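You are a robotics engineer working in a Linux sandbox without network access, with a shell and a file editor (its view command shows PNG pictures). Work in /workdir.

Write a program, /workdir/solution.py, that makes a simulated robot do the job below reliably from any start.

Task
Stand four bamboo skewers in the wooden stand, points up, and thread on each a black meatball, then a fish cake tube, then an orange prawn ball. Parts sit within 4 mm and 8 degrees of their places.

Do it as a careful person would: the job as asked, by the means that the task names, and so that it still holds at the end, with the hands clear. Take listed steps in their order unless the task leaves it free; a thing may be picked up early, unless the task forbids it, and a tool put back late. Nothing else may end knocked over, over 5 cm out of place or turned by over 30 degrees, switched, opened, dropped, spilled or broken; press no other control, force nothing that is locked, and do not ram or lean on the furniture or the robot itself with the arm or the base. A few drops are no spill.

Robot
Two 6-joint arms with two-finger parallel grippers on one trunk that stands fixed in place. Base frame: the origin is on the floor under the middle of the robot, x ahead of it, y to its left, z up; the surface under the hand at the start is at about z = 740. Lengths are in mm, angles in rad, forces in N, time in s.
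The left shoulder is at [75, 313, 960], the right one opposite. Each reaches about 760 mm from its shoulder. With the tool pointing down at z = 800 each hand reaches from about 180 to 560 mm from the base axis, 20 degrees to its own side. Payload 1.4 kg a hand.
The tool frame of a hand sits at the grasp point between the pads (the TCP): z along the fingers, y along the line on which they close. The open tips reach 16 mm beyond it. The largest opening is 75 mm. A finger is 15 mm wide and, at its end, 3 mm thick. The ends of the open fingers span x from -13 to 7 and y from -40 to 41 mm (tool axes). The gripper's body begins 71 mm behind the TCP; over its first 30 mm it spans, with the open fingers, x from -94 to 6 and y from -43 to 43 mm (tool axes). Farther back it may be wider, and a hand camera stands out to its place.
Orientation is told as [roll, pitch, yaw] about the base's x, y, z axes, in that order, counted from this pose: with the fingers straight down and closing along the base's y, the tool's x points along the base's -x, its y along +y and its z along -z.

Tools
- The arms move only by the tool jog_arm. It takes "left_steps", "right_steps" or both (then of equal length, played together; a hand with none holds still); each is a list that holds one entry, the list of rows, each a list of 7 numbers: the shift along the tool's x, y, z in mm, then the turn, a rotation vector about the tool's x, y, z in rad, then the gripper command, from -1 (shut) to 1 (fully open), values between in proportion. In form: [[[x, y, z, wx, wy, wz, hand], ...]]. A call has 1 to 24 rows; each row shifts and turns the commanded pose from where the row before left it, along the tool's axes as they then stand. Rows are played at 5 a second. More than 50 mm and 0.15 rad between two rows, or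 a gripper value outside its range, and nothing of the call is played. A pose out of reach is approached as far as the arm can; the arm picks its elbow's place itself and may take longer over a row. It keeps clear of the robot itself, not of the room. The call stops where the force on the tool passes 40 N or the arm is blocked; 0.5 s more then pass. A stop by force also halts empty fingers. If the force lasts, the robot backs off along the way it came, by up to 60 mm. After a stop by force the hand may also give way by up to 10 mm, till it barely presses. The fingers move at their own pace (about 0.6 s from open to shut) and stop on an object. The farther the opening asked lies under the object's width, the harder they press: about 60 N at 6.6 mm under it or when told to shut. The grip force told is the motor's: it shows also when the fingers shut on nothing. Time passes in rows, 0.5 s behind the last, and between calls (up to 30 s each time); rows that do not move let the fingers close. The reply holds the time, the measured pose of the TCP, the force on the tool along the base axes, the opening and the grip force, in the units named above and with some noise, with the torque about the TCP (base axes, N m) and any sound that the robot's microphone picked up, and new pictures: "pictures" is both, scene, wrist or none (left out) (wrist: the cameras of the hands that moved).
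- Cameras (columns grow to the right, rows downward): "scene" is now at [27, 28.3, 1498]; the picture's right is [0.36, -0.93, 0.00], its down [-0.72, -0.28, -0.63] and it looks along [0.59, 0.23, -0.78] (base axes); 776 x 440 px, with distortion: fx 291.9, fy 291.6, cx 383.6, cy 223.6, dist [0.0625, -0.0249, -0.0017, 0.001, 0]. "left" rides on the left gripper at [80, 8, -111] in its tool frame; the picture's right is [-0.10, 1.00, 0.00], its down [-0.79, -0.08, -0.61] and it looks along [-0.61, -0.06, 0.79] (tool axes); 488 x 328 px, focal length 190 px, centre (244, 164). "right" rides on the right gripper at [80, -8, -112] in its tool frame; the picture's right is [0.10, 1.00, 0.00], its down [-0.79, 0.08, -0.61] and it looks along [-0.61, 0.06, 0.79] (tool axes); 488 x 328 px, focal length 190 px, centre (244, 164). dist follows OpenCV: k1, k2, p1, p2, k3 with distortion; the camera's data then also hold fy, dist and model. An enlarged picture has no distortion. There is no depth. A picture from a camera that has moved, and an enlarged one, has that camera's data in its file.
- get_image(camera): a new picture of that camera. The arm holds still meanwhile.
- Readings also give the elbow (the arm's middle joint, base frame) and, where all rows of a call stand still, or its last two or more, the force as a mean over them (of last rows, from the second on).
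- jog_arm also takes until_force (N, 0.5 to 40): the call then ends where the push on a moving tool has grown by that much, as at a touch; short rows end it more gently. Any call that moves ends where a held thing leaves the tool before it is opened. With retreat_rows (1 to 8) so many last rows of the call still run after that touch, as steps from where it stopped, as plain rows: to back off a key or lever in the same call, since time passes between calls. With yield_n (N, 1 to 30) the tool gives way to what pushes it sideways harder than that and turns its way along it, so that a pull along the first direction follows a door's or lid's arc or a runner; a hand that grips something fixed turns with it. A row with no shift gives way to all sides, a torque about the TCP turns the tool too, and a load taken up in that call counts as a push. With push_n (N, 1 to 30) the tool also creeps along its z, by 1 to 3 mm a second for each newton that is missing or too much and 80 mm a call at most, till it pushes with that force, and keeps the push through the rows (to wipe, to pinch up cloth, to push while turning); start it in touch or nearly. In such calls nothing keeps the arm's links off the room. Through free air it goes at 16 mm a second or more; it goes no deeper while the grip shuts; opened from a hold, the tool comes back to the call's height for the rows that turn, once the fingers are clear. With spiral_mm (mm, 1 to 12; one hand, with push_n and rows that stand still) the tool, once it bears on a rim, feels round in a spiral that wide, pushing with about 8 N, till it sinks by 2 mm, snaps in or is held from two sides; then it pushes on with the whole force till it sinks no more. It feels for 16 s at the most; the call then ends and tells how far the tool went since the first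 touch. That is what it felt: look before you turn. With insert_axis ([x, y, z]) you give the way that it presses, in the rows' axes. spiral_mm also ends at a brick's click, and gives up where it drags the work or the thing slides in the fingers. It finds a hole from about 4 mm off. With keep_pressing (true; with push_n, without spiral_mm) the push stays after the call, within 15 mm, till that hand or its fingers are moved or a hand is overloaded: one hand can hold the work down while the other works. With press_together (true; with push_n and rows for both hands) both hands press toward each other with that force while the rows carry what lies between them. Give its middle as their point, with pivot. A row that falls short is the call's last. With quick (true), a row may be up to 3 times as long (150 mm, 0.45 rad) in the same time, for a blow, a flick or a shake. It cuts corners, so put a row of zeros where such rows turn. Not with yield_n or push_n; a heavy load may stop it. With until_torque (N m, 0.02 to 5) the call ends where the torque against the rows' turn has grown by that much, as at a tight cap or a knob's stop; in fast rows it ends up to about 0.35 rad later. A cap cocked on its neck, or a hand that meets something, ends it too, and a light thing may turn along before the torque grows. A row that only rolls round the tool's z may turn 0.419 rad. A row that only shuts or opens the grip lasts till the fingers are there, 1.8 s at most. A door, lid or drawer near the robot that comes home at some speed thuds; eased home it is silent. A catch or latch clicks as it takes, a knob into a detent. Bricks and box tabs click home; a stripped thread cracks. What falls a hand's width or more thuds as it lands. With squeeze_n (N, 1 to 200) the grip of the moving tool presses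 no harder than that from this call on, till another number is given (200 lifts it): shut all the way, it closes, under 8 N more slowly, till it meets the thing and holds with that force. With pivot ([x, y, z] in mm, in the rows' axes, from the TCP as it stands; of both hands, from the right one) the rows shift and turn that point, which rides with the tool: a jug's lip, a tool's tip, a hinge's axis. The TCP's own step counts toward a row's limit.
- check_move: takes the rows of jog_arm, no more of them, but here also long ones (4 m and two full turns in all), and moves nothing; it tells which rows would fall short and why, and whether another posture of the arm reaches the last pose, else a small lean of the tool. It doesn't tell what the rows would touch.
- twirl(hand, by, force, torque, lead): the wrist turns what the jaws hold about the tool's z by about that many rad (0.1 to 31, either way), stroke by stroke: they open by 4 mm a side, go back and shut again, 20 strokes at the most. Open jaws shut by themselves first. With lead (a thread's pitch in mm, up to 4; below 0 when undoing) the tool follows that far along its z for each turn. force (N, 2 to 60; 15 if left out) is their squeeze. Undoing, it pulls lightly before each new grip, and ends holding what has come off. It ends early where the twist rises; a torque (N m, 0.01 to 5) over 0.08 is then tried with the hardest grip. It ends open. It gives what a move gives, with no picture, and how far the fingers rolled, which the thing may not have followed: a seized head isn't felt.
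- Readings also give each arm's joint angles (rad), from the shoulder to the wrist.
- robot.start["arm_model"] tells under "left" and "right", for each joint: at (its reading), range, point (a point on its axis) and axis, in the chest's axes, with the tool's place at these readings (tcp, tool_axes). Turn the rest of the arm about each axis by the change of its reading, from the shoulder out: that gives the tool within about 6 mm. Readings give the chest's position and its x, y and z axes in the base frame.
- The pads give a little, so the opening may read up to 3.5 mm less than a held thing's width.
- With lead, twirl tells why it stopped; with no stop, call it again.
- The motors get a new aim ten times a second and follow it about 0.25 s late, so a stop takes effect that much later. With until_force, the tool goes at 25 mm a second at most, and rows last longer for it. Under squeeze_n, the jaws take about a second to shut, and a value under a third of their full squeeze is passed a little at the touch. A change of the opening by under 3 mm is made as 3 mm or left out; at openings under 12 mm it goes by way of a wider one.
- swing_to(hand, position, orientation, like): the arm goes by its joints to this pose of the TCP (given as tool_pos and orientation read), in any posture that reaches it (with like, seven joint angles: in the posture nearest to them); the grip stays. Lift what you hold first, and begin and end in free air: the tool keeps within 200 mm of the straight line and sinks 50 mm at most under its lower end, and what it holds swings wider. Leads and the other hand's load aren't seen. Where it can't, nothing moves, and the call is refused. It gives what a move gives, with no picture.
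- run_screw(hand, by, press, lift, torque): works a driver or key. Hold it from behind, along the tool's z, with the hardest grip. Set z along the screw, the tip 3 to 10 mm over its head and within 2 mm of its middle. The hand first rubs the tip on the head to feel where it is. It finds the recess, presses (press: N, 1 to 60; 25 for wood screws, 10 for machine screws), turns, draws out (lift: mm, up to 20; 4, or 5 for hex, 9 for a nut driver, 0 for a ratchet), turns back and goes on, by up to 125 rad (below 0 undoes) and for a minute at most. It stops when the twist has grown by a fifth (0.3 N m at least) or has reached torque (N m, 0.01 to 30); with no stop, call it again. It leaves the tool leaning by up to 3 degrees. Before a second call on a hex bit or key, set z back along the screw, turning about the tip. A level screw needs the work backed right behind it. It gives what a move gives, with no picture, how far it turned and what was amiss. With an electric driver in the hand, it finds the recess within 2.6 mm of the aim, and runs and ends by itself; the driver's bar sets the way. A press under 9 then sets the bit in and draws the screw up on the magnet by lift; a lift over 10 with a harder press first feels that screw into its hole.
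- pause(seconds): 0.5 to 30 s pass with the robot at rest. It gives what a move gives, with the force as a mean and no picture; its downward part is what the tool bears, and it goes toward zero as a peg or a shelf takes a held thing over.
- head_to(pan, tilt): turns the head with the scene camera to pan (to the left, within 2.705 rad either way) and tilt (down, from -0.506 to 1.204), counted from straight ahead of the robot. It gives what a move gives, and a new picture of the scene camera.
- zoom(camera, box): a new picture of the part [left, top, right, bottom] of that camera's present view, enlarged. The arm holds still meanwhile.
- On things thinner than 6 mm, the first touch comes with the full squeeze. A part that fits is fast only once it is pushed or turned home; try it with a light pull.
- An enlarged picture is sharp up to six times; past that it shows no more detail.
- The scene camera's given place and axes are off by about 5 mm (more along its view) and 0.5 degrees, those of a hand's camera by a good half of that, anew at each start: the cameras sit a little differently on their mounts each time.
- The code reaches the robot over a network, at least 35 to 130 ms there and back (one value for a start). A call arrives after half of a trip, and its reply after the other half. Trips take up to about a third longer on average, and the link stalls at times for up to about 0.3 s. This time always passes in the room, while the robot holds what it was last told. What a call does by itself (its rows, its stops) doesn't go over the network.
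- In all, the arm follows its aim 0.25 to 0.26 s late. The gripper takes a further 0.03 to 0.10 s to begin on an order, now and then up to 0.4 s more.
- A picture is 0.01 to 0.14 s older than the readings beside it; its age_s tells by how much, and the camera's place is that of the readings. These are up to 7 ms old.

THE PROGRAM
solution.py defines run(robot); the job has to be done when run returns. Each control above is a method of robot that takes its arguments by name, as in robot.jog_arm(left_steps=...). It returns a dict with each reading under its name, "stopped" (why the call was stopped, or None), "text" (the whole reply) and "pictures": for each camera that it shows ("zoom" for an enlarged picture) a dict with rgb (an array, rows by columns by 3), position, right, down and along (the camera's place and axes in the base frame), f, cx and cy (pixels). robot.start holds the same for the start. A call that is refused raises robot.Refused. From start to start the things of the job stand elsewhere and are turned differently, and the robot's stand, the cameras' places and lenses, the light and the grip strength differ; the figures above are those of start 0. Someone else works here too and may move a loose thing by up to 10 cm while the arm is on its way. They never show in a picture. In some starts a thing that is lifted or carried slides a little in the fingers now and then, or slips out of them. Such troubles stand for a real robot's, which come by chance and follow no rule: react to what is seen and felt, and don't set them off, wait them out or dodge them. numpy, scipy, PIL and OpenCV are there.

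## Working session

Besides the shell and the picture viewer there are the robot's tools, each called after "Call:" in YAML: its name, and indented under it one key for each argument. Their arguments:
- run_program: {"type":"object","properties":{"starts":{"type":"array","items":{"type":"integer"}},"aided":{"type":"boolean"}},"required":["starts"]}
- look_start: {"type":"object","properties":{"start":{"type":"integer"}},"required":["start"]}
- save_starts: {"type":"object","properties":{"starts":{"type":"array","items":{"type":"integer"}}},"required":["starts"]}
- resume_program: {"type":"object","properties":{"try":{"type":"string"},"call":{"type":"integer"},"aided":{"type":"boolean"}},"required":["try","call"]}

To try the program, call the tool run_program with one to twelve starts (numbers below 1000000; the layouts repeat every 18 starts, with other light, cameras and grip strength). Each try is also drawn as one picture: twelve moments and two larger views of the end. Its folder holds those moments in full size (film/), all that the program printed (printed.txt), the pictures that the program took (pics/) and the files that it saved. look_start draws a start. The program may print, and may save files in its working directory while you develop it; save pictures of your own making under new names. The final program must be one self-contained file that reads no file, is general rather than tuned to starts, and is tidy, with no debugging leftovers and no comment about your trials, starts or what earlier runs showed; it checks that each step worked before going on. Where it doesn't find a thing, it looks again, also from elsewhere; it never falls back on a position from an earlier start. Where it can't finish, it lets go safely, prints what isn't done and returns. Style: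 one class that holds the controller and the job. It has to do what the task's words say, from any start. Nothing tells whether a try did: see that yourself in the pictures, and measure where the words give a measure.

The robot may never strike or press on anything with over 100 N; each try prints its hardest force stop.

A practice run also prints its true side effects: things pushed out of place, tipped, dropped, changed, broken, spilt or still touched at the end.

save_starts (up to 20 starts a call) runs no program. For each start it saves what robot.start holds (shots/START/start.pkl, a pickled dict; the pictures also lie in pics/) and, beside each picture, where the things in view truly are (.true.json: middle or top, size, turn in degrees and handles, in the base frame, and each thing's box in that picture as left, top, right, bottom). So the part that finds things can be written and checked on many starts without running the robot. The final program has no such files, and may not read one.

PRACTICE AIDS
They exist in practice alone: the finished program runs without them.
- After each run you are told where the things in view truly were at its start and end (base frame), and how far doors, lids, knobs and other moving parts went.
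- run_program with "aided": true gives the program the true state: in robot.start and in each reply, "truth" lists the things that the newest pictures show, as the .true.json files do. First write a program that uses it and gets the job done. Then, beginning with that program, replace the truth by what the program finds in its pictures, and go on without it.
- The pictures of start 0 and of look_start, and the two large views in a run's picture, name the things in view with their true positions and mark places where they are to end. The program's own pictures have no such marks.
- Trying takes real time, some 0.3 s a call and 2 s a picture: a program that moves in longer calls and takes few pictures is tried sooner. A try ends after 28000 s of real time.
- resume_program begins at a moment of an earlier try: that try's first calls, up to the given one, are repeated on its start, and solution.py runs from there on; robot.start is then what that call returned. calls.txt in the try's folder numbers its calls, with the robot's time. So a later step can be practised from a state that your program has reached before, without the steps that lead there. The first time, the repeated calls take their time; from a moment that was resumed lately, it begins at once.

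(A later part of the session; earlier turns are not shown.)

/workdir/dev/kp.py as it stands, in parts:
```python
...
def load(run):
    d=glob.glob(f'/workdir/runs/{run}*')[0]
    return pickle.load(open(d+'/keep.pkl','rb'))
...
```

```bash
cd /workdir; cat > /tmp/t22.py <<'E'
import pickle,numpy as np,glob
np.set_printoptions(precision=1,suppress=True,linewidth=250)
D,c0=pickle.load(open(glob.glob('/workdir/runs/017*')[0]+'/id.pkl','rb'))
for k in (3,1,2,0,4):
    R=[d for d in D if d[0]=='ramp%d'%k]
    print('ramp',k,' '.join('%.0f:%.1f'%(d[1][-1,k]*1e3,d[2][k]*1e3) for d in R))
    print('   others ptp',np.ptp([d[2] for d in R],axis=0)*1e3)
for d in D:
    if d[0] in('centre','wait'): print(d[0][0],d[2]*1e3,end=' ' if d[0]=='wait' else '\n')
print()
for k in (3,1,2,4):
    i=[n for n,d in enumerate(D) if d[0]=='pulse%d'%k]
    print('pulse',k,' '.join('%.0f:%.1f'%(D[n][1][0,k]*1e3,D[n][2][k]*1e3) for n in i))
for t in('dither','dither2'):
    E=np.array([d[2]-d[1][-1] for d in D if d[0]==t])*1e3;print(t,E.mean(0),E.std(0))
E
python3 /tmp/t22.py
```

```text
ramp 3 7:10.1 8:10.1 10:8.6 12:8.5 13:8.5 15:9.4 16:8.2 18:5.4 19:16.7 21:17.1 22:17.5 24:17.5 25:17.5 27:22.1 6:19.4 4:13.4 3:13.4 1:13.5 -0:3.6 -2:3.6 -3:4.0 -5:4.6 -6:5.0 -8:1.3 -9:-4.7 -11:-3.6 -12:-6.4 -14:-7.0 -15:-6.7 -17:-17.0 -18:-16.9 -20:-16.6 -21:-16.3
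   others ptp [ 3.   3.5 22.8 39.1  3.7  5.1]
ramp 1 10:-0.2 12:-0.3 14:0.5 15:1.5 16:2.5 18:2.5 19:4.4 21:6.4 22:9.9 24:11.5 25:11.7 27:14.5 28:16.2 30:20.8 31:23.5 33:23.3 34:23.3 36:25.2 37:25.1 39:26.5 8:25.2 7:22.9 5:23.0 4:23.0 2:22.8 1:22.8 -1:21.5 -2:17.9 -4:19.1 -5:17.3 -7:8.3 -8:7.3 -10:6.9 -11:5.9 -13:5.9 -14:1.2 -16:1.2 -17:-0.1 -19:-1.7 -20:-1.8 -22:-2.0 -23:-3.7 -25:-4.2 -26:-4.3 -28:-4.8 -29:-16.7 -31:-16.9 -32:-18.0 -34:-18.0
   others ptp [ 4.3 44.4 12.2 16.7 10.4  2.9]
ramp 2 6:11.7 8:12.9 10:15.0 11:14.8 12:15.5 14:19.4 16:22.7 17:23.0 19:22.3 20:23.2 22:23.6 23:22.7 25:23.1 5:14.5 4:15.2 2:14.9 1:7.6 -1:7.9 -2:7.4 -4:9.8 -5:3.2 -7:3.5 -8:2.5 -10:2.3 -11:-2.6 -13:-1.9 -14:-2.0 -16:-2.5 -17:-3.6 -19:-3.8 -20:-7.6
   others ptp [ 2.7  2.  31.3 12.3  4.5  2.3]
ramp 0 4:5.2 5:6.0 7:6.7 8:5.7 10:5.8 11:7.6 12:10.6 3:7.1 1:6.2 -0:5.6 -2:5.0 -3:3.1 -5:0.2 -6:-0.2 -8:-1.1 -9:-3.7 -11:-4.8
   others ptp [15.4  2.  11.8 13.4  6.2  2.4]
ramp 4 4:-3.1 5:2.4 7:1.7 8:1.2 10:1.2 11:8.4 12:8.3 3:6.2 1:6.3 -0:7.0 -2:7.1 -3:-0.1 -5:-0.5 -6:-1.4 -8:-2.0 -9:-2.1 -11:-3.5
   others ptp [ 4.1  0.8  2.4  8.3 11.9  1.7]
c [  1.4   8.  -12.1  -2.7  -1.   -2.6]
c [ -0.8   0.6   5.9 -11.3  -2.6  -4.3]
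c [-1.2 -2.  11.5 -3.3 -3.6  0.1]
c [  3.2   0.6  15.  -13.5   2.7   2.6]
c [-1.9 -5.4  8.7 -9.1 -3.1 -0.8]
c [ 4.  -7.5 -0.9 -1.6  2.1  5.5]
w [ 3.8 -7.2 -1.4 -1.4  2.   5.4] w [ 3.8 -7.  -1.1 -1.8  2.   5.4] w [ 3.8 -7.  -1.1 -1.8  2.   5.4] w [ 4.  -6.8 -1.5 -1.6  2.2  5.5] c [  0.5 -12.   29.  -16.9  -0.4   3.6]
w [  0.4 -12.   28.1 -16.1  -0.5   3.5] w [  0.8 -11.2  26.4 -14.1   1.6   4.5] w [  0.7 -11.1  25.7 -13.6   1.5   4.4] w [  0.7 -11.1  25.7 -13.6   1.5   4.4] c [ -0.5 -11.3  19.2 -15.7  -3.    2.3]
w [ -0.3 -11.1  18.8 -15.5  -2.9   2.5] w [ -0.1 -10.9  18.5 -15.4  -2.7   2.6] w [ -0.3 -10.7  17.8 -14.9  -2.8   2.5] w [ -0.4 -10.5  17.4 -14.7  -2.9   2.4] 
pulse 3 14:-16.2 14:-6.9 -14:-13.0 -14:-13.5 17:0.5 17:-2.3 -17:-9.0 -17:-7.0 20:-1.9 20:-4.4 -20:-14.7 -20:-10.9 22:0.2 22:3.3 -22:-5.0 -22:-5.5 27:1.6 27:0.2 -27:-8.0 -27:-18.2
pulse 1 21:-7.9 21:-8.4 -21:-7.7 -21:-7.7 25:-7.0 25:-6.3 -25:-11.2 -25:-11.6 29:-2.3 29:-0.8 -29:-2.3 -29:-8.5 34:0.3 34:-1.0 -34:-12.9 -34:-13.0 40:2.1 40:4.1 -40:-10.4 -40:-12.9
pulse 2 13:12.9 13:13.4 -13:13.0 -13:13.6 16:15.0 16:14.8 -16:10.9 -16:8.7 18:12.2 18:19.3 -18:8.8 -18:7.4 21:26.2 21:13.1 -21:2.5 -21:5.4 25:25.3 25:20.2 -25:9.4 -25:5.7
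pulse 4 7:-1.7 7:-1.9 -7:-2.5 -7:-0.8 8:3.1 8:3.4 -8:-1.3 -8:0.3 10:3.2 10:3.9 -10:-0.2 -10:-2.3 11:-1.4 11:1.0 -11:-0.4 -11:3.5 13:0.7 13:5.6 -13:0.5 -13:1.6
dither [ 1.1 -4.3 10.1 -6.8 -1.2  3.3] [2.1 4.2 7.3 5.8 2.6 3.6]
dither2 [  6.6  -7.7  23.6 -14.7   3.9   8.2] [3.4 4.1 9.8 5.  3.7 4.2]
```

```bash
cd /workdir && ls && ls src dev runs && wc -l src/*.py && cat dev/build.sh
```

```text
__pycache__
dev
main.py
pics
runs
shots
solution.py
src
start0
survey.py
dev:
ba.py
base.py
build.sh
curve.py
fake.py
fitk.py
hooks.py
kin.py
kinsim.py
kp.py
mont.py
p1.py
p2.py
p3.py
pnp.py
pnp2.py
vis.py
zz.py

runs:
002_start1
003_start1
004_start1
005_start1
005_start2
006_start0
006_start13
006_start16
006_start17
006_start3
006_start4
006_start6
006_start9
007_start16
008_start16
009_start6
010_start6
011_start16
011_start6
012_start6
013_start6
014_start16
015_start16
016_start16
017_start16

src:
00_head.py
01_const.py
10_geom.py
20_arm.py
25_plan.py
30_see.py
40_things.py
45_survey.py
50_ready.py
60_handle.py
70_job.py
   57 src/00_head.py
   44 src/01_const.py
  264 src/10_geom.py
  228 src/20_arm.py
  134 src/25_plan.py
  266 src/30_see.py
   92 src/40_things.py
  134 src/45_survey.py
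  103 src/50_ready.py
  330 src/60_handle.py
   87 src/70_job.py
 1739 total
#!/bin/bash
# build.sh [extra files appended]
cd /workdir; cat src/[0-9]*.py > main.py; cat main.py "$@" > solution.py; python3 -m py_compile solution.py
```

```bash
cd /workdir && cat src/00_head.py src/01_const.py src/10_geom.py src/20_arm.py
```

```text
"""Stand four skewers in the wooden stand and thread a meatball, a tube and a prawn ball on each.

Lengths are in mm and angles in rad; poses are 4 x 4 matrices in the base frame.
The arm's readings are several degrees off, so every hand picture is matched to the edges of
the stand, holder and board, and a Kalman filter learns each arm's errors from the matches.
"""
from functools import partial
from itertools import product
from types import SimpleNamespace as Record

import cv2
import numpy as np
from scipy.ndimage import map_coordinates, maximum_filter1d
from scipy.spatial.distance import cdist
from scipy.spatial.transform import Rotation

DEG = np.pi / 180
UP = np.array([0.0, 0.0, 1.0])
TOOL_DOWN = np.diag([-1.0, 1.0, -1.0])
JOINTS = [0, 1, 3, 4, 5, 6]

# The kit. Boxes are (low corner, high corner) about their own middle, with z over the floor.
TABLE_Z = 740.0
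BOARD_Z = 750.0
STAND = np.array([[-44.9, -115.0, 751.9], [44.9, 115.0, 787.5]])
LABEL = np.array([[-37.15, -50.25, 788.15], [-18.85, 50.25, 788.15]])
HOLDER = np.array([[-14.0, -79.8, 750.3], [14.0, 79.8, 785.7]])
BOARD = np.array([[-159.0, -359.0, TABLE_Z], [158.6, 359.0, 749.7]])
BOARD_FROM_HOLDER = np.array([-110.0, 240.2, 0.0])
STAND_SLOTS = (75.0, 25.0, -25.0, -75.0)
HOLDER_SLOTS = (-59.8, -19.8, 20.2, 60.2)
CARD = np.array([[180.0, -260.0, TABLE_Z], [300.0, 260.0, 1080.0]])

# A skewer, along its z from the foot: a flat paddle that is wide along y, then the round shaft.
# Round bodies are rows of (radius, z); hues are the ranges of what the function hues gives.
# The fingers come at a thing with its opening and close to its grip, which is too wide to dent the food.
HOLDER_FLOOR = 760.0
STAND_FLOOR = 762.0
PADDLE = np.array([[-2.0, -5.5, 0.0], [2.0, 5.5, 50.0]])
TIP = np.array([0.0, 0.0, 148.0])
SKEWER = Record(name="skewer", body=[(2, 50), (2, 140), (0.6, 148)], opening=16.0, grip=0.6,
                hues=[(-0.01, 0.16), (0.08, 0.45)])

# The food in the order of threading; its hole runs along z, and seat is its height on the skewer.
# tint holds the ranges of the median hues and of the median brightness against the surroundings.
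FOOD_OPENING = 39.0
BALL = [(13.25 * np.sin(a), 13.25 * np.cos(a)) for a in np.linspace(20, 160, 15) * DEG]
MEATBALL = Record(name="meatball", body=BALL, radius=13.25, half=12.5, seat=62.0, opening=FOOD_OPENING, grip=24.0,
                  hues=[(-0.06, 0.06), (-0.08, 0.08)], tint=[(-0.05, 0.06), (-0.06, 0.07), (0.0, 0.55)])
TUBE = Record(name="fish cake tube", body=[(9.3, 13), (10.8, 11), (10.8, -11), (9.3, -13)],
              radius=10.8, half=13.0, seat=87.5, opening=FOOD_OPENING, grip=19.3,
              hues=[(-0.02, 0.3), (0.02, 0.4)], tint=[(0.02, 0.13), (0.035, 0.16), (0.35, 1.5)])
PRAWN = Record(name="prawn ball", body=BALL, radius=13.25, half=12.5, seat=113.0, opening=FOOD_OPENING, grip=24.5,
               hues=[(0.1, 0.45), (0.12, 0.7)], tint=[(0.15, 0.4), (0.18, 0.6), (0.25, 1.5)])
FOOD = (MEATBALL, TUBE, PRAWN)
TUBE_BORE = 5.0

# The arms.
FULL_OPENING = 75.0
STRAIGHT_ELBOW = 0.24
WRIST = np.array([-45.0, 0.0, -185.0])
WRIST_REACH = 600.0
JOINT_LAG = np.array([0.007, 0.021, 0.013, 0.014, 0.007, 0.009])
LINK_WEIGHTS = np.array([13.7, 9.8, 4.4, 3.9, 6.9])
SLACK = np.array([0.14, 0.05, 0.02, 0.02, 0.1, 0.07]) * DEG
PLAY_WIDTH = 0.003

# An arm's errors, six of each: joint offsets, sag per N m, gear slack, the shoulder's pose,
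# what is left at the present place, and the camera's mount.
LOCAL = slice(24, 30)
ERROR_MEAN = np.r_[np.zeros(12), -SLACK, np.zeros(18)]
ERROR_SPREAD = np.r_[np.array([1.2, 1.2, 1.2, 2.2, 2.5, 4.0]) * DEG,
                     np.array([0.01, 0.08, 0.1, 0.4, 1.2, 0.3]) * DEG,
                     np.full(6, 0.04 * DEG),
                     8, 8, 8, np.array([0.7, 1.3, 0.7]) * DEG,
                     0.45, 0.45, 0.4, np.full(3, 0.08 * DEG),
                     3, 3, 3, np.full(3, 0.35 * DEG)]

SCENE_SPREAD = np.r_[5, 5, 8, np.full(3, 0.5 * DEG)]
MOUNT_SPREAD = np.r_[4, 4, 4, np.full(3, 0.3 * DEG)]

# The hand in its tool frame. A finger is told by rows of z, front x, back x and thickness.
FINGER = np.array([[15.5, -6, 5, 2.4], [-12, -31, 6, 6.5], [-32, -50, 7, 14.5], [-43, -62, 7.5, 19],
                   [-52, -90, 8, 23], [-66, -94, 8, 24]])
FINGERTIP = np.array([4.3, 1.6, 14.9])
PALM = np.array([[-94.0, -46.0, -92.0], [8.0, 46.0, -63.0]])
GRASP = np.array([-1.0, 0.0, 7.5])
PROFILE_STEP = 0.1
MAP_STEP = 2.0
TABLE_MAP = ((-400, 190), (-640, 640))
DIRECTIONS = np.array([[np.sqrt(1 - z * z) * np.cos(2.39996 * k), np.sqrt(1 - z * z) * np.sin(2.39996 * k), z]
                       for k, z in enumerate((np.arange(3000) + 0.5) / 3000)])

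# Rows of swing and tilt (degrees), distance from the stand's middle, and height.
CALIBRATION_POSES = ((0, 15, 110, 960), (0, 40, 130, 900), (-20, 25, 90, 900), (25, 30, 90, 890),
                     (0, 48, 70, 880), (0, 10, 100, 870))
THREADING_TILTS = np.arange(15, 61, 5) * DEG
ALL_TILTS = np.arange(-30, 56, 5) * DEG
SKEWER_GRIP = np.array([0.0, 0.0, 88.0])
LEAN_PIVOT = np.array([0.0, 0.0, 12.0])
LEAN_SPREAD = np.diag([0.6, 0.6, 0.8, 2 * DEG, 2 * DEG, 1 * DEG])

def unit(v):
    v = np.asarray(v, float)
    return v / np.maximum(np.linalg.norm(v, axis=-1, keepdims=True), 1e-12)


def turn(vector):
    return Rotation.from_rotvec(vector).as_matrix()


def turn_vector(axes):
    return Rotation.from_matrix(axes).as_rotvec()


def turn_onto(a, b):
    """The least rotation that takes the unit vector a to b."""
    normal = np.cross(a, b)
    return turn(unit(normal) * np.arctan2(np.linalg.norm(normal), np.dot(a, b)))


def pose(position=(0, 0, 0), axes=None):
    axes = np.eye(3) if axes is None else np.asarray(axes)
    matrix = np.tile(np.eye(4), np.broadcast_shapes(np.shape(position)[:-1], axes.shape[:-2]) + (1, 1))
    matrix[..., :3, 3], matrix[..., :3, :3] = position, axes
    return matrix


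def inverse(matrix):
    return np.linalg.inv(matrix)


def carry(matrix, points):
    """Points carried by a pose, or by each of many."""
    points = np.asarray(points, float)
    origin = matrix[..., None, :3, 3] if points.ndim > 1 else matrix[..., :3, 3]
    return points @ np.swapaxes(matrix[..., :3, :3], -1, -2) + origin


def shifted(matrix, shift):
    return pose(matrix[..., :3, 3] + shift, matrix[..., :3, :3])


def nudged(matrix, step):
    """The pose shifted by step[:3] and turned about its own origin by step[3:]."""
    return pose(matrix[..., :3, 3] + step[..., :3], turn(step[..., 3:6]) @ matrix[..., :3, :3])


def difference(to, origin):
    """The step that nudges origin to the other pose."""
    spin = turn_vector(to[..., :3, :3] @ np.swapaxes(origin[..., :3, :3], -1, -2))
    return np.concatenate([to[..., :3, 3] - origin[..., :3, 3], spin], -1)


def flat_pose(x, y, yaw):
    return pose((x, y, 0), turn(UP * yaw))


def tool_axes(heading, tilt):
    """Axes of a tool that leans from straight down by tilt, towards heading; of arrays, by tilt and then heading."""
    lean = turn(np.multiply.outer(tilt, [0, -1, 0])) @ TOOL_DOWN
    return turn(np.multiply.outer(heading, UP)) @ (lean[:, None] if np.ndim(tilt) else lean)


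def gripping(point, axes):
    """The pose of a tool with these axes that has the point between its pads."""
    return pose(point - axes @ GRASP, axes)


def bearing(vector):
    return np.arctan2(vector[..., 1], vector[..., 0])


def angle_between(a, b):
    return np.arccos(np.clip(np.sum(unit(a) * unit(b), -1), -1, 1))


def between(start, end, step):
    """Poses on the straight way from one pose to another, at most step mm apart."""
    way = difference(end, start)
    count = int(max(np.linalg.norm(way[:3]), 280 * np.linalg.norm(way[3:])) / step) + 1
    return nudged(start, np.outer(np.arange(1, count + 1) / count, way))


def spheres(points, radius):
    points = np.reshape(points, (-1, 3))
    return np.c_[points, np.broadcast_to(radius, len(points))]


def corners(box):
    return np.array([[box[i, 0], box[j, 1], box[k, 2]] for i in (0, 1) for j in (0, 1) for k in (0, 1)])


def box_distance(box, points):
    outside = np.maximum(box[0] - points, points - box[1])
    return np.linalg.norm(np.maximum(outside, 0), axis=-1) + np.minimum(outside.max(-1), 0)


def spaced(a, b, step):
    count = max(2, int(np.linalg.norm(np.subtract(b, a)) / step))
    return a + np.subtract(b, a) * (np.arange(count)[:, None] + 0.5) / count


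def with_pose(view, matrix):
    return Record(**{**vars(view), "pose": matrix})


def project(view, points):
    local = (np.asarray(points, float) - view.pose[:3, 3]) @ view.pose[:3, :3]
    depth = np.maximum(local[..., 2:], 1e-3)
    return view.centre + view.f * local[..., :2] / depth


def rays(view, pixels):
    flat = (np.asarray(pixels, float) - view.centre) / view.f
    return unit(np.concatenate([flat, np.ones_like(flat[..., :1])], -1) @ view.pose[:3, :3].T)


def at_height(view, pixels, z):
    ray = rays(view, pixels)
    return view.pose[:3, 3] + ray * (z - view.pose[2, 3]) / ray[..., 2:]


def in_picture(view, pixels, margin=2.0):
    size = np.array(view.rgb.shape[1::-1])
    return np.all((pixels > margin) & (pixels < size - margin), -1)


def sample(image, pixels):
    where = [pixels[..., 1] - 0.5, pixels[..., 0] - 0.5]
    if image.ndim == 2:
        return map_coordinates(image, where, order=1, mode="nearest")
    return np.stack([sample(image[..., k], pixels) for k in range(image.shape[2])], -1)


def blurred(image, sigma):
    return cv2.GaussianBlur(np.asarray(image, np.float32), (0, 0), sigma)


def hues(rgb):
    """How much redder than green, and how much greener than blue, a colour is."""
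    red, green, blue = np.moveaxis(rgb + 3.0, -1, 0)
    return (red - green) / (red + green), (green - blue) / (green + blue)


def peak(strength, offsets, width):
    """Place and height of the strongest peak in each row; a peak at a row's end has height 0."""
    best = strength.argmax(1)
    height = strength.max(1)
    weight = np.maximum(strength - 0.6 * height[:, None], 0) * (np.abs(offsets - offsets[best, None]) < width)
    place = (weight * offsets).sum(1) / (weight.sum(1) + 1e-9)
    return place, height * (best > 0) * (best < len(offsets) - 1)


def find_steps(image, pixels, normals, reach, half=0.5):
    """The strongest rise of the image (or change of a colour image) along each normal."""
    offsets = np.arange(-reach, reach + half / 4, half / 2)
    across = np.arange(-reach - half, reach + half * 1.25, half / 2)[:len(offsets) + 4]
    profile = sample(image, pixels[:, None] + normals[:, None] * across[:, None])
    rise = profile[:, 4:] - profile[:, :-4]
    place, height = peak(np.linalg.norm(rise, axis=-1) if rise.ndim == 3 else rise, offsets, 3.2 * half)
    return pixels + normals * place[:, None], height


def picture_normals(view, points, directions, outward):
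    """Pixels of points on edges, and the edges' normals in the picture on the outward side."""
    pixels = project(view, points)
    along = unit(project(view, points + 0.2 * directions) - pixels)
    normals = along[:, ::-1] * [-1, 1]
    side = np.sum((project(view, points + 0.2 * outward) - pixels) * normals, -1)
    return pixels, normals * np.where(side < 0, -1, 1)[:, None]


def box_outline(box, eye, step):
    """Points, directions and outward vectors along the edges that bound a box seen from eye."""
    points, directions, outward = [], [], []
    for axis in range(3):
        a, b = [k for k in range(3) if k != axis]
        if box[1, axis] <= box[0, axis]:
            continue
        for i in (0, 1):
            for j in (0, 1):
                if ((eye[a] - box[i, a]) * (2 * i - 1) > 0) == ((eye[b] - box[j, b]) * (2 * j - 1) > 0):
                    continue
                ends, out = box.copy(), np.zeros(3)
                ends[:, a], ends[:, b] = box[i, a], box[j, b]
                out[a], out[b] = 2 * i - 1, 2 * j - 1
                line = spaced(ends[0], ends[1], step)
                points.append(line)
                directions.append(np.tile(np.eye(3)[axis], (len(line), 1)))
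                outward.append(np.tile(out, (len(line), 1)))
    return np.vstack(points), np.vstack(directions), np.vstack(outward)


def rim_outline(box, sides, step):
    """The same along chosen sides (near, right, far, left) of a box's top."""
    loop = [[box[i, 0], box[j, 1], box[1, 2]] for i, j in ((0, 1), (0, 0), (1, 0), (1, 1), (0, 1))]
    lines = [(spaced(np.array(loop[k]), loop[k + 1], step), unit(np.subtract(loop[k + 1], loop[k]))) for k in sides]
    directions = np.vstack([np.tile(direction, (len(line), 1)) for line, direction in lines])
    return np.vstack([line for line, _ in lines]), directions, np.cross(directions, UP)


def hidden_by_box(box, place, eye, points):
    """Which points lie behind the box at that place, seen from eye."""
    origin = carry(inverse(place), eye)
    ray = carry(inverse(place), points) - origin
    ray = np.where(np.abs(ray) < 1e-9, 1e-9, ray)
    crossings = np.array([(corner - origin) / ray for corner in box])
    enter, leave = crossings.min(0).max(-1), crossings.max(0).min(-1)
    return (enter < leave) & (enter < 1) & (leave > 0)


def hidden_by_spheres(balls, eye, points):
    """Which points have one of the spheres between them and the eye."""
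    sight = unit(points - eye)
    depth = sight @ (balls[:, :3] - eye).T
    aside = np.sum((balls[:, :3] - eye) ** 2, 1) - depth ** 2
    nearer = depth < np.linalg.norm(points - eye, axis=1, keepdims=True) + balls[:, 3] / 2
    return np.any((aside < balls[:, 3] ** 2) & (depth > 0) & nearer, 1)


def revolved(body):
    angles = np.arange(40) * np.pi / 20
    return np.array([[radius * np.cos(a), radius * np.sin(a), z] for radius, z in body for a in angles])


def silhouette(vertices, eye, step):
    """Points along the outline of a convex body seen from eye, and outward vectors across the sight."""
    frame = turn_onto(UP, unit(vertices.mean(0) - eye))
    local = (vertices - eye) @ frame
    loop = vertices[cv2.convexHull((100 * local[:, :2] / local[:, 2:]).astype(np.float32), returnPoints=False)[:, 0]]
    sides = np.roll(loop, -1, 0) - loop
    outward = unit(np.cross(sides, loop - eye))
    outward *= np.sign(np.sum(outward * (loop - vertices.mean(0)), 1, keepdims=True))
    ends = np.cumsum(np.linalg.norm(np.cross(sides, unit(loop - eye)), axis=1))
    share = np.interp(np.arange(step / 2, ends[-1], step), np.r_[0, ends], np.arange(len(loop) + 1))
    index = share.astype(int)
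    return loop[index] + sides[index] * (share - index)[:, None], outward[index]


def likeness(rgb, kind):
    """From 0 to 1, how well colours suit a kind of thing."""
    outside = sum(np.maximum(low - hue, 0) + np.maximum(hue - high, 0) for hue, (low, high) in zip(hues(rgb), kind.hues))
    return np.clip(1 - outside / 0.04, 0, 1)


def robust_fit(residuals, spread, scale):
    """Gauss-Newton with outliers weighted down; returns the parameters and their covariance.

    residuals(x) gives errors in standard deviations; spread is a square root of the prior
    covariance of x, whose prior mean is 0.
    """
    size = spread.shape[1]
    z = np.zeros(size)
    for _ in range(6):
        errors = residuals(spread @ z)
        slope = np.stack([residuals(spread @ (z + 0.01 * e)) - errors for e in np.eye(size)], 1) / 0.01
        weight = 1 / (1 + (errors / scale) ** 2)
        normal = slope.T @ (slope * weight[:, None]) + np.eye(size)
        step = np.linalg.solve(normal, slope.T @ (weight * errors) + z)
        z -= step
        if np.abs(slope @ step).max(initial=0) < 0.02 * np.min(scale):
            break
    return spread @ z, spread @ np.linalg.inv(normal) @ spread.T


class SkewerJob:
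    """The controller and the job. A step that doesn't work raises RuntimeError."""

    # ------------------------------------------------------------------ arms and their errors

    def __init__(self, robot):
        self.robot = robot
        self.reply = robot.start
        self.random = np.random.default_rng(0)
        self.arms = [self.describe_arm("left", 1), self.describe_arm("right", -1)]
        self.left, self.right = self.arms
        self.stand = self.holder = self.board = self.scene_fix = None
        self.parts, self.skewers, self.clutter = [], [], np.zeros((0, 4))
        self.busy, self.surveyed = self.right, False

    def describe_arm(self, name, side):
        start = self.robot.start
        model = start["arm_model"][name]
        chest = pose(start["chest position"], np.transpose(start["chest axes"]))
        arm = Record(name=name, side=side, at=np.array(model["at"])[JOINTS], range=np.array(model["range"])[JOINTS],
                     points=carry(chest, np.array(model["point"])[JOINTS]),
                     axes=unit(np.array(model["axis"])[JOINTS] @ chest[:3, :3].T),
                     home=chest @ pose(model["tcp"], turn(turn_vector(np.transpose(model["tool_axes"])))))
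        arm.twists = np.zeros((6, 4, 4))
        arm.twists[:, :3, :3] = np.cross(np.eye(3), arm.axes[:, None])
        arm.twists[:, :3, 3] = np.cross(arm.points, arm.axes)
        arm.q, arm.play = arm.at.copy(), np.zeros(6)
        arm.errors, arm.covariance = ERROR_MEAN.copy(), np.diag(ERROR_SPREAD ** 2)
        arm.lag = np.outer([-1, 1], JOINT_LAG)
        arm.read = arm.command = self.read_pose(arm, start)
        arm.mount = inverse(arm.read) @ self.view_of(start["pictures"][name]).pose
        arm.tool_fix, arm.grip, arm.width, arm.load = np.eye(4), 1.0, FULL_OPENING, None
        arm.calibrated, arm.watch, arm.way_out = False, None, None
        arm.aside = pose([250, 470 * side, 1000], tool_axes(28 * DEG * side, 0))
        return arm

    @staticmethod
    def read_pose(arm, reply):
        axes = Rotation.from_euler("xyz", reply[arm.name + "_orientation"]).as_matrix() @ TOOL_DOWN
        return pose(reply[arm.name + "_tool_pos"], axes)

    @staticmethod
    def chain(arm, q):
        """The tool's pose and the joints' points and axes, for one or many sets of joint angles."""
        angle = (q - arm.at)[..., None, None]
        steps = np.eye(4) + np.sin(angle) * arm.twists + (1 - np.cos(angle)) * (arm.twists @ arm.twists)
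        frames = [steps[..., 0, :, :]]
        for joint in range(1, 6):
            frames.append(frames[-1] @ steps[..., joint, :, :])
        frames = np.stack(frames, -3)
        points = (frames[..., :3, :3] @ arm.points[..., None])[..., 0] + frames[..., :3, 3]
        return frames[..., 5, :, :] @ arm.home, points, (frames[..., :3, :3] @ arm.axes[..., None])[..., 0]

    @staticmethod
    def jacobian(point, points, axes):
        return np.swapaxes(np.concatenate([np.cross(axes, point[..., None, :] - points), axes], -1), -1, -2)

    def solve(self, arm, targets, q=None):
        """Joint angles for tool poses, and how far (rad) they stay from a limit or a straight elbow."""
        targets = np.asarray(targets)
        if q is None:
            q = np.tile([0.0, 0.7, 1.3, 0.3, np.pi / 2, 0.0], targets.shape[:-2] + (1,))
            q[..., 0] = bearing(carry(targets, WRIST) - arm.points[0]) * np.sign(arm.axes[0, 2])
        weights = np.array([1, 1, 1, 200, 200, 200.0])
        for _ in range(25):
            tool, points, axes = self.chain(arm, q)
            error = difference(targets, tool) * weights
            if np.abs(error).max() < 0.02:
                break
            slope = self.jacobian(tool[..., :3, 3], points, axes) * weights[:, None]
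            across = np.swapaxes(slope, -1, -2)
            step = np.linalg.solve(across @ slope + 20 * np.eye(6), across @ error[..., None])[..., 0]
            q = q + step * np.minimum(1, 0.4 / np.maximum(np.abs(step).max(-1, keepdims=True), 1e-9))
            q[..., 2] = np.maximum(q[..., 2], STRAIGHT_ELBOW + 0.03)
        margin = np.minimum(q - arm.range[:, 0], arm.range[:, 1] - q).min(-1)
        margin = np.minimum(margin, (q[..., 2] - STRAIGHT_ELBOW) / 2)
        return q, np.where(np.abs(error).max(-1) < 0.5, margin, -1.0)

    def bend(self, arm, q, play, errors):
        """What takes the read pose of the camera at these joint angles to its true pose."""
        offset, sag, slack, base, local, mount = errors.reshape(6, 6)
        tool, points, axes = self.chain(arm, q)
        hand = carry(tool, [-40, 0, -85])[..., None, :]
        masses = np.concatenate([(points[..., 1:3, :] + points[..., 2:4, :]) / 2, points[..., 4:, :], hand], -2)
        borne = np.triu(np.ones((6, 5)), -1) * LINK_WEIGHTS
        levers = borne @ masses - borne.sum(1)[:, None] * points
        torque = np.sum(axes * np.cross(levers, -UP), -1) / 1000
        bent = self.chain(arm, q + offset + sag * torque + slack * play)[0]
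        shoulder = pose(arm.points[0])
        bent = nudged(nudged(shoulder, base) @ inverse(shoulder) @ bent, local)
        return bent @ arm.mount @ nudged(np.eye(4), mount) @ inverse(tool @ arm.mount)

    def tool(self, arm):
        """The true pose of the tool, as well as it is known."""
        return self.bend(arm, arm.q, arm.play, arm.errors) @ arm.read @ arm.tool_fix

    def joints_for(self, arm, target, q=None):
        """The joint readings at which the tool truly has the target pose, and their margin."""
        q, margin = self.solve(arm, target, q)
        for _ in range(2):
            fix = self.bend(arm, q, np.clip(arm.play + (q - arm.q) / PLAY_WIDTH, -1, 1), arm.errors)
            q, margin = self.solve(arm, inverse(fix) @ target @ inverse(arm.tool_fix), q)
        return q, margin

    def take_readings(self, reply):
        self.reply = reply
        for arm in self.arms:
            arm.width = reply[arm.name + "_gripper_width"]
            self.follow(arm, self.read_pose(arm, reply), np.array(reply[arm.name + "_joint angles"])[JOINTS])
            self.carry_load(arm)

    def carry_load(self, arm):
        if arm.load is not None:
            arm.load.pose = self.tool(arm) @ arm.hold

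    def follow(self, arm, read, seed):
        """Take a new read pose; the part of the error that is local fades with the way gone."""
        q = self.solve(arm, read, seed)[0]
        step = difference(read, arm.read)
        keep = np.exp(-(np.linalg.norm(step[:3]) + 200 * np.linalg.norm(step[3:])) / 120)
        fade = np.ones(36)
        fade[LOCAL] = keep
        arm.errors = arm.errors * fade
        arm.covariance = arm.covariance * np.outer(fade, fade) + np.diag((1 - fade ** 2) * ERROR_SPREAD ** 2)
        arm.play = np.clip(arm.play + (q - arm.q) / PLAY_WIDTH, -1, 1)
        arm.q, arm.read = q, read

    # ------------------------------------------------------------------ motion

    def play_rows(self, arm, commands, rest=0, **options):
        """Send the arm through commanded poses. Returns whether it ran to the end."""
        poses, last = [], arm.command
        for command in commands:
            step = difference(command, last)
            count = int(max(np.linalg.norm(step[:3]) / 45, np.linalg.norm(step[3:]) / 0.14)) + 1
            poses += [nudged(last, step * k / count) for k in range(1, count + 1)]
            last = command
        poses += [last] * rest
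        for first in range(0, len(poses), 24):
            rows = []
            for command in poses[first:first + 24]:
                step = inverse(arm.command) @ command
                rows.append([*np.round(step[:3, 3], 4).tolist(), *np.round(turn_vector(step[:3, :3]), 6).tolist(), arm.grip])
                arm.command = command
            self.take_readings(self.robot.jog_arm(**{arm.name + "_steps": [rows]}, **options))
            if self.reply["stopped"] or np.linalg.norm(arm.read[:3, 3] - arm.command[:3, 3]) > 45:
                arm.command = arm.read
                return False
        return True

    def drive(self, arm, path, rest=1, **options):
        """Move through joint angles, commanding each joint ahead by what its friction costs."""
        lead = self.solve(arm, arm.command, arm.q)[0] - arm.q
        last, commands, sense = arm.q, [], np.zeros(6)
        for q in path:
            moving = np.abs(q - last) > 0.0007
            sense = np.where(moving, np.sign(q - last), sense)
            wanted = np.where(sense > 0, arm.lag[1], np.where(sense < 0, arm.lag[0], lead))
            if not commands and np.abs(wanted - lead).max() > 0.008:
                commands.append(last + lead + 0.75 * (wanted - lead))
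            last = np.where(moving, q, last)
            commands.append(last + wanted)
        commands = np.clip(commands, arm.range[:, 0] + 0.01, arm.range[:, 1] - 0.01)
        commands[:, 2] = np.maximum(commands[:, 2], STRAIGHT_ELBOW + 0.05)
        offset = arm.command @ inverse(self.chain(arm, arm.q + lead)[0])
        done = self.play_rows(arm, list(offset @ self.chain(arm, commands)[0]), rest, **options)
        if done:
            for joint in np.flatnonzero(sense):
                side = int(sense[joint] > 0)
                arm.lag[side, joint] += 0.5 * np.clip(commands[-1, joint] - arm.q[joint] - arm.lag[side, joint], -0.02, 0.02)
        return done

    def move(self, arm, q, **options):
        if not self.drive(arm, q, **options):
            raise RuntimeError(f"the {arm.name} arm was stopped: {self.reply['stopped']}")

    def glide(self, arm, target, step=12.0, **options):
        """Move the tool straight to a true pose, step mm a row."""
        path = between(self.tool(arm), target, step)
        q, margin = self.joints_for(arm, path, np.tile(arm.q, (len(path), 1)))
        if margin.min() < 0.005:
            raise RuntimeError(f"the {arm.name} hand can't reach {np.round(target[:3, 3])}")
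        self.move(arm, q, **options)

    def joint_motions(self, arm, point):
        """How a point of the tool moves with each joint, in columns."""
        return self.jacobian(carry(arm.read, point), *self.chain(arm, arm.q)[1:])[:3]

    def settle(self, arm, point, goal, allowed, way=UP, tries=6):
        """Bring a point of the tool to the goal, within so many mm ahead, sideways and up along the way.

        As few and as light joints as possible make the steps, since the heavy ones stick and slip.
        Returns whether it got there.
        """
        for attempt in range(tries + 1):
            tool = self.tool(arm)
            side = unit(tool[:3, 1] * [1, 1, 0])
            frame = inverse(np.transpose([np.cross(side, UP), side, way / way[2]]) * allowed)
            error = frame @ (goal - carry(tool, point))
            if np.abs(error).max() <= 1 or attempt == tries:
                return np.abs(error).max() <= 1
            slope = frame @ self.joint_motions(arm, point)
            for joints in ([3], [4], [3, 4], [1], [1, 3, 4], [2, 3, 4], [0, 1, 2, 3]):
                step = np.zeros(6)
                step[joints] = np.linalg.lstsq(slope[:, joints], error, rcond=None)[0]
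                if np.abs(error - slope @ step).max() < 0.6 and np.abs(step).max() < 0.025:
                    break
            self.move(arm, [arm.q + step])

    def enter(self, arm, point, goal, depth, allowed):
        """Lower a point of the tool through the goal by the shoulder alone, whose arc is true to a hair.

        Returns whether the point could be lined up for it.
        """
        arc = self.joint_motions(arm, point)[:, 1]
        if not self.settle(arm, point, goal + 3.5 * arc / arc[2], (allowed, allowed, 1.5), arc):
            return False
        for _ in range(3):
            way_left = carry(self.tool(arm), point)[2] - goal[2] + depth
            if way_left > 0.3 * depth:
                self.move(arm, arm.q - np.outer([0.5, 1], np.eye(6)[1] * min(way_left, depth + 4) / arc[2]))
        return True

    def set_opening(self, arm, opening):
        arm.grip = float(np.clip(2 * opening / FULL_OPENING - 1, -1, 1))
        self.play_rows(arm, [], 1)
```

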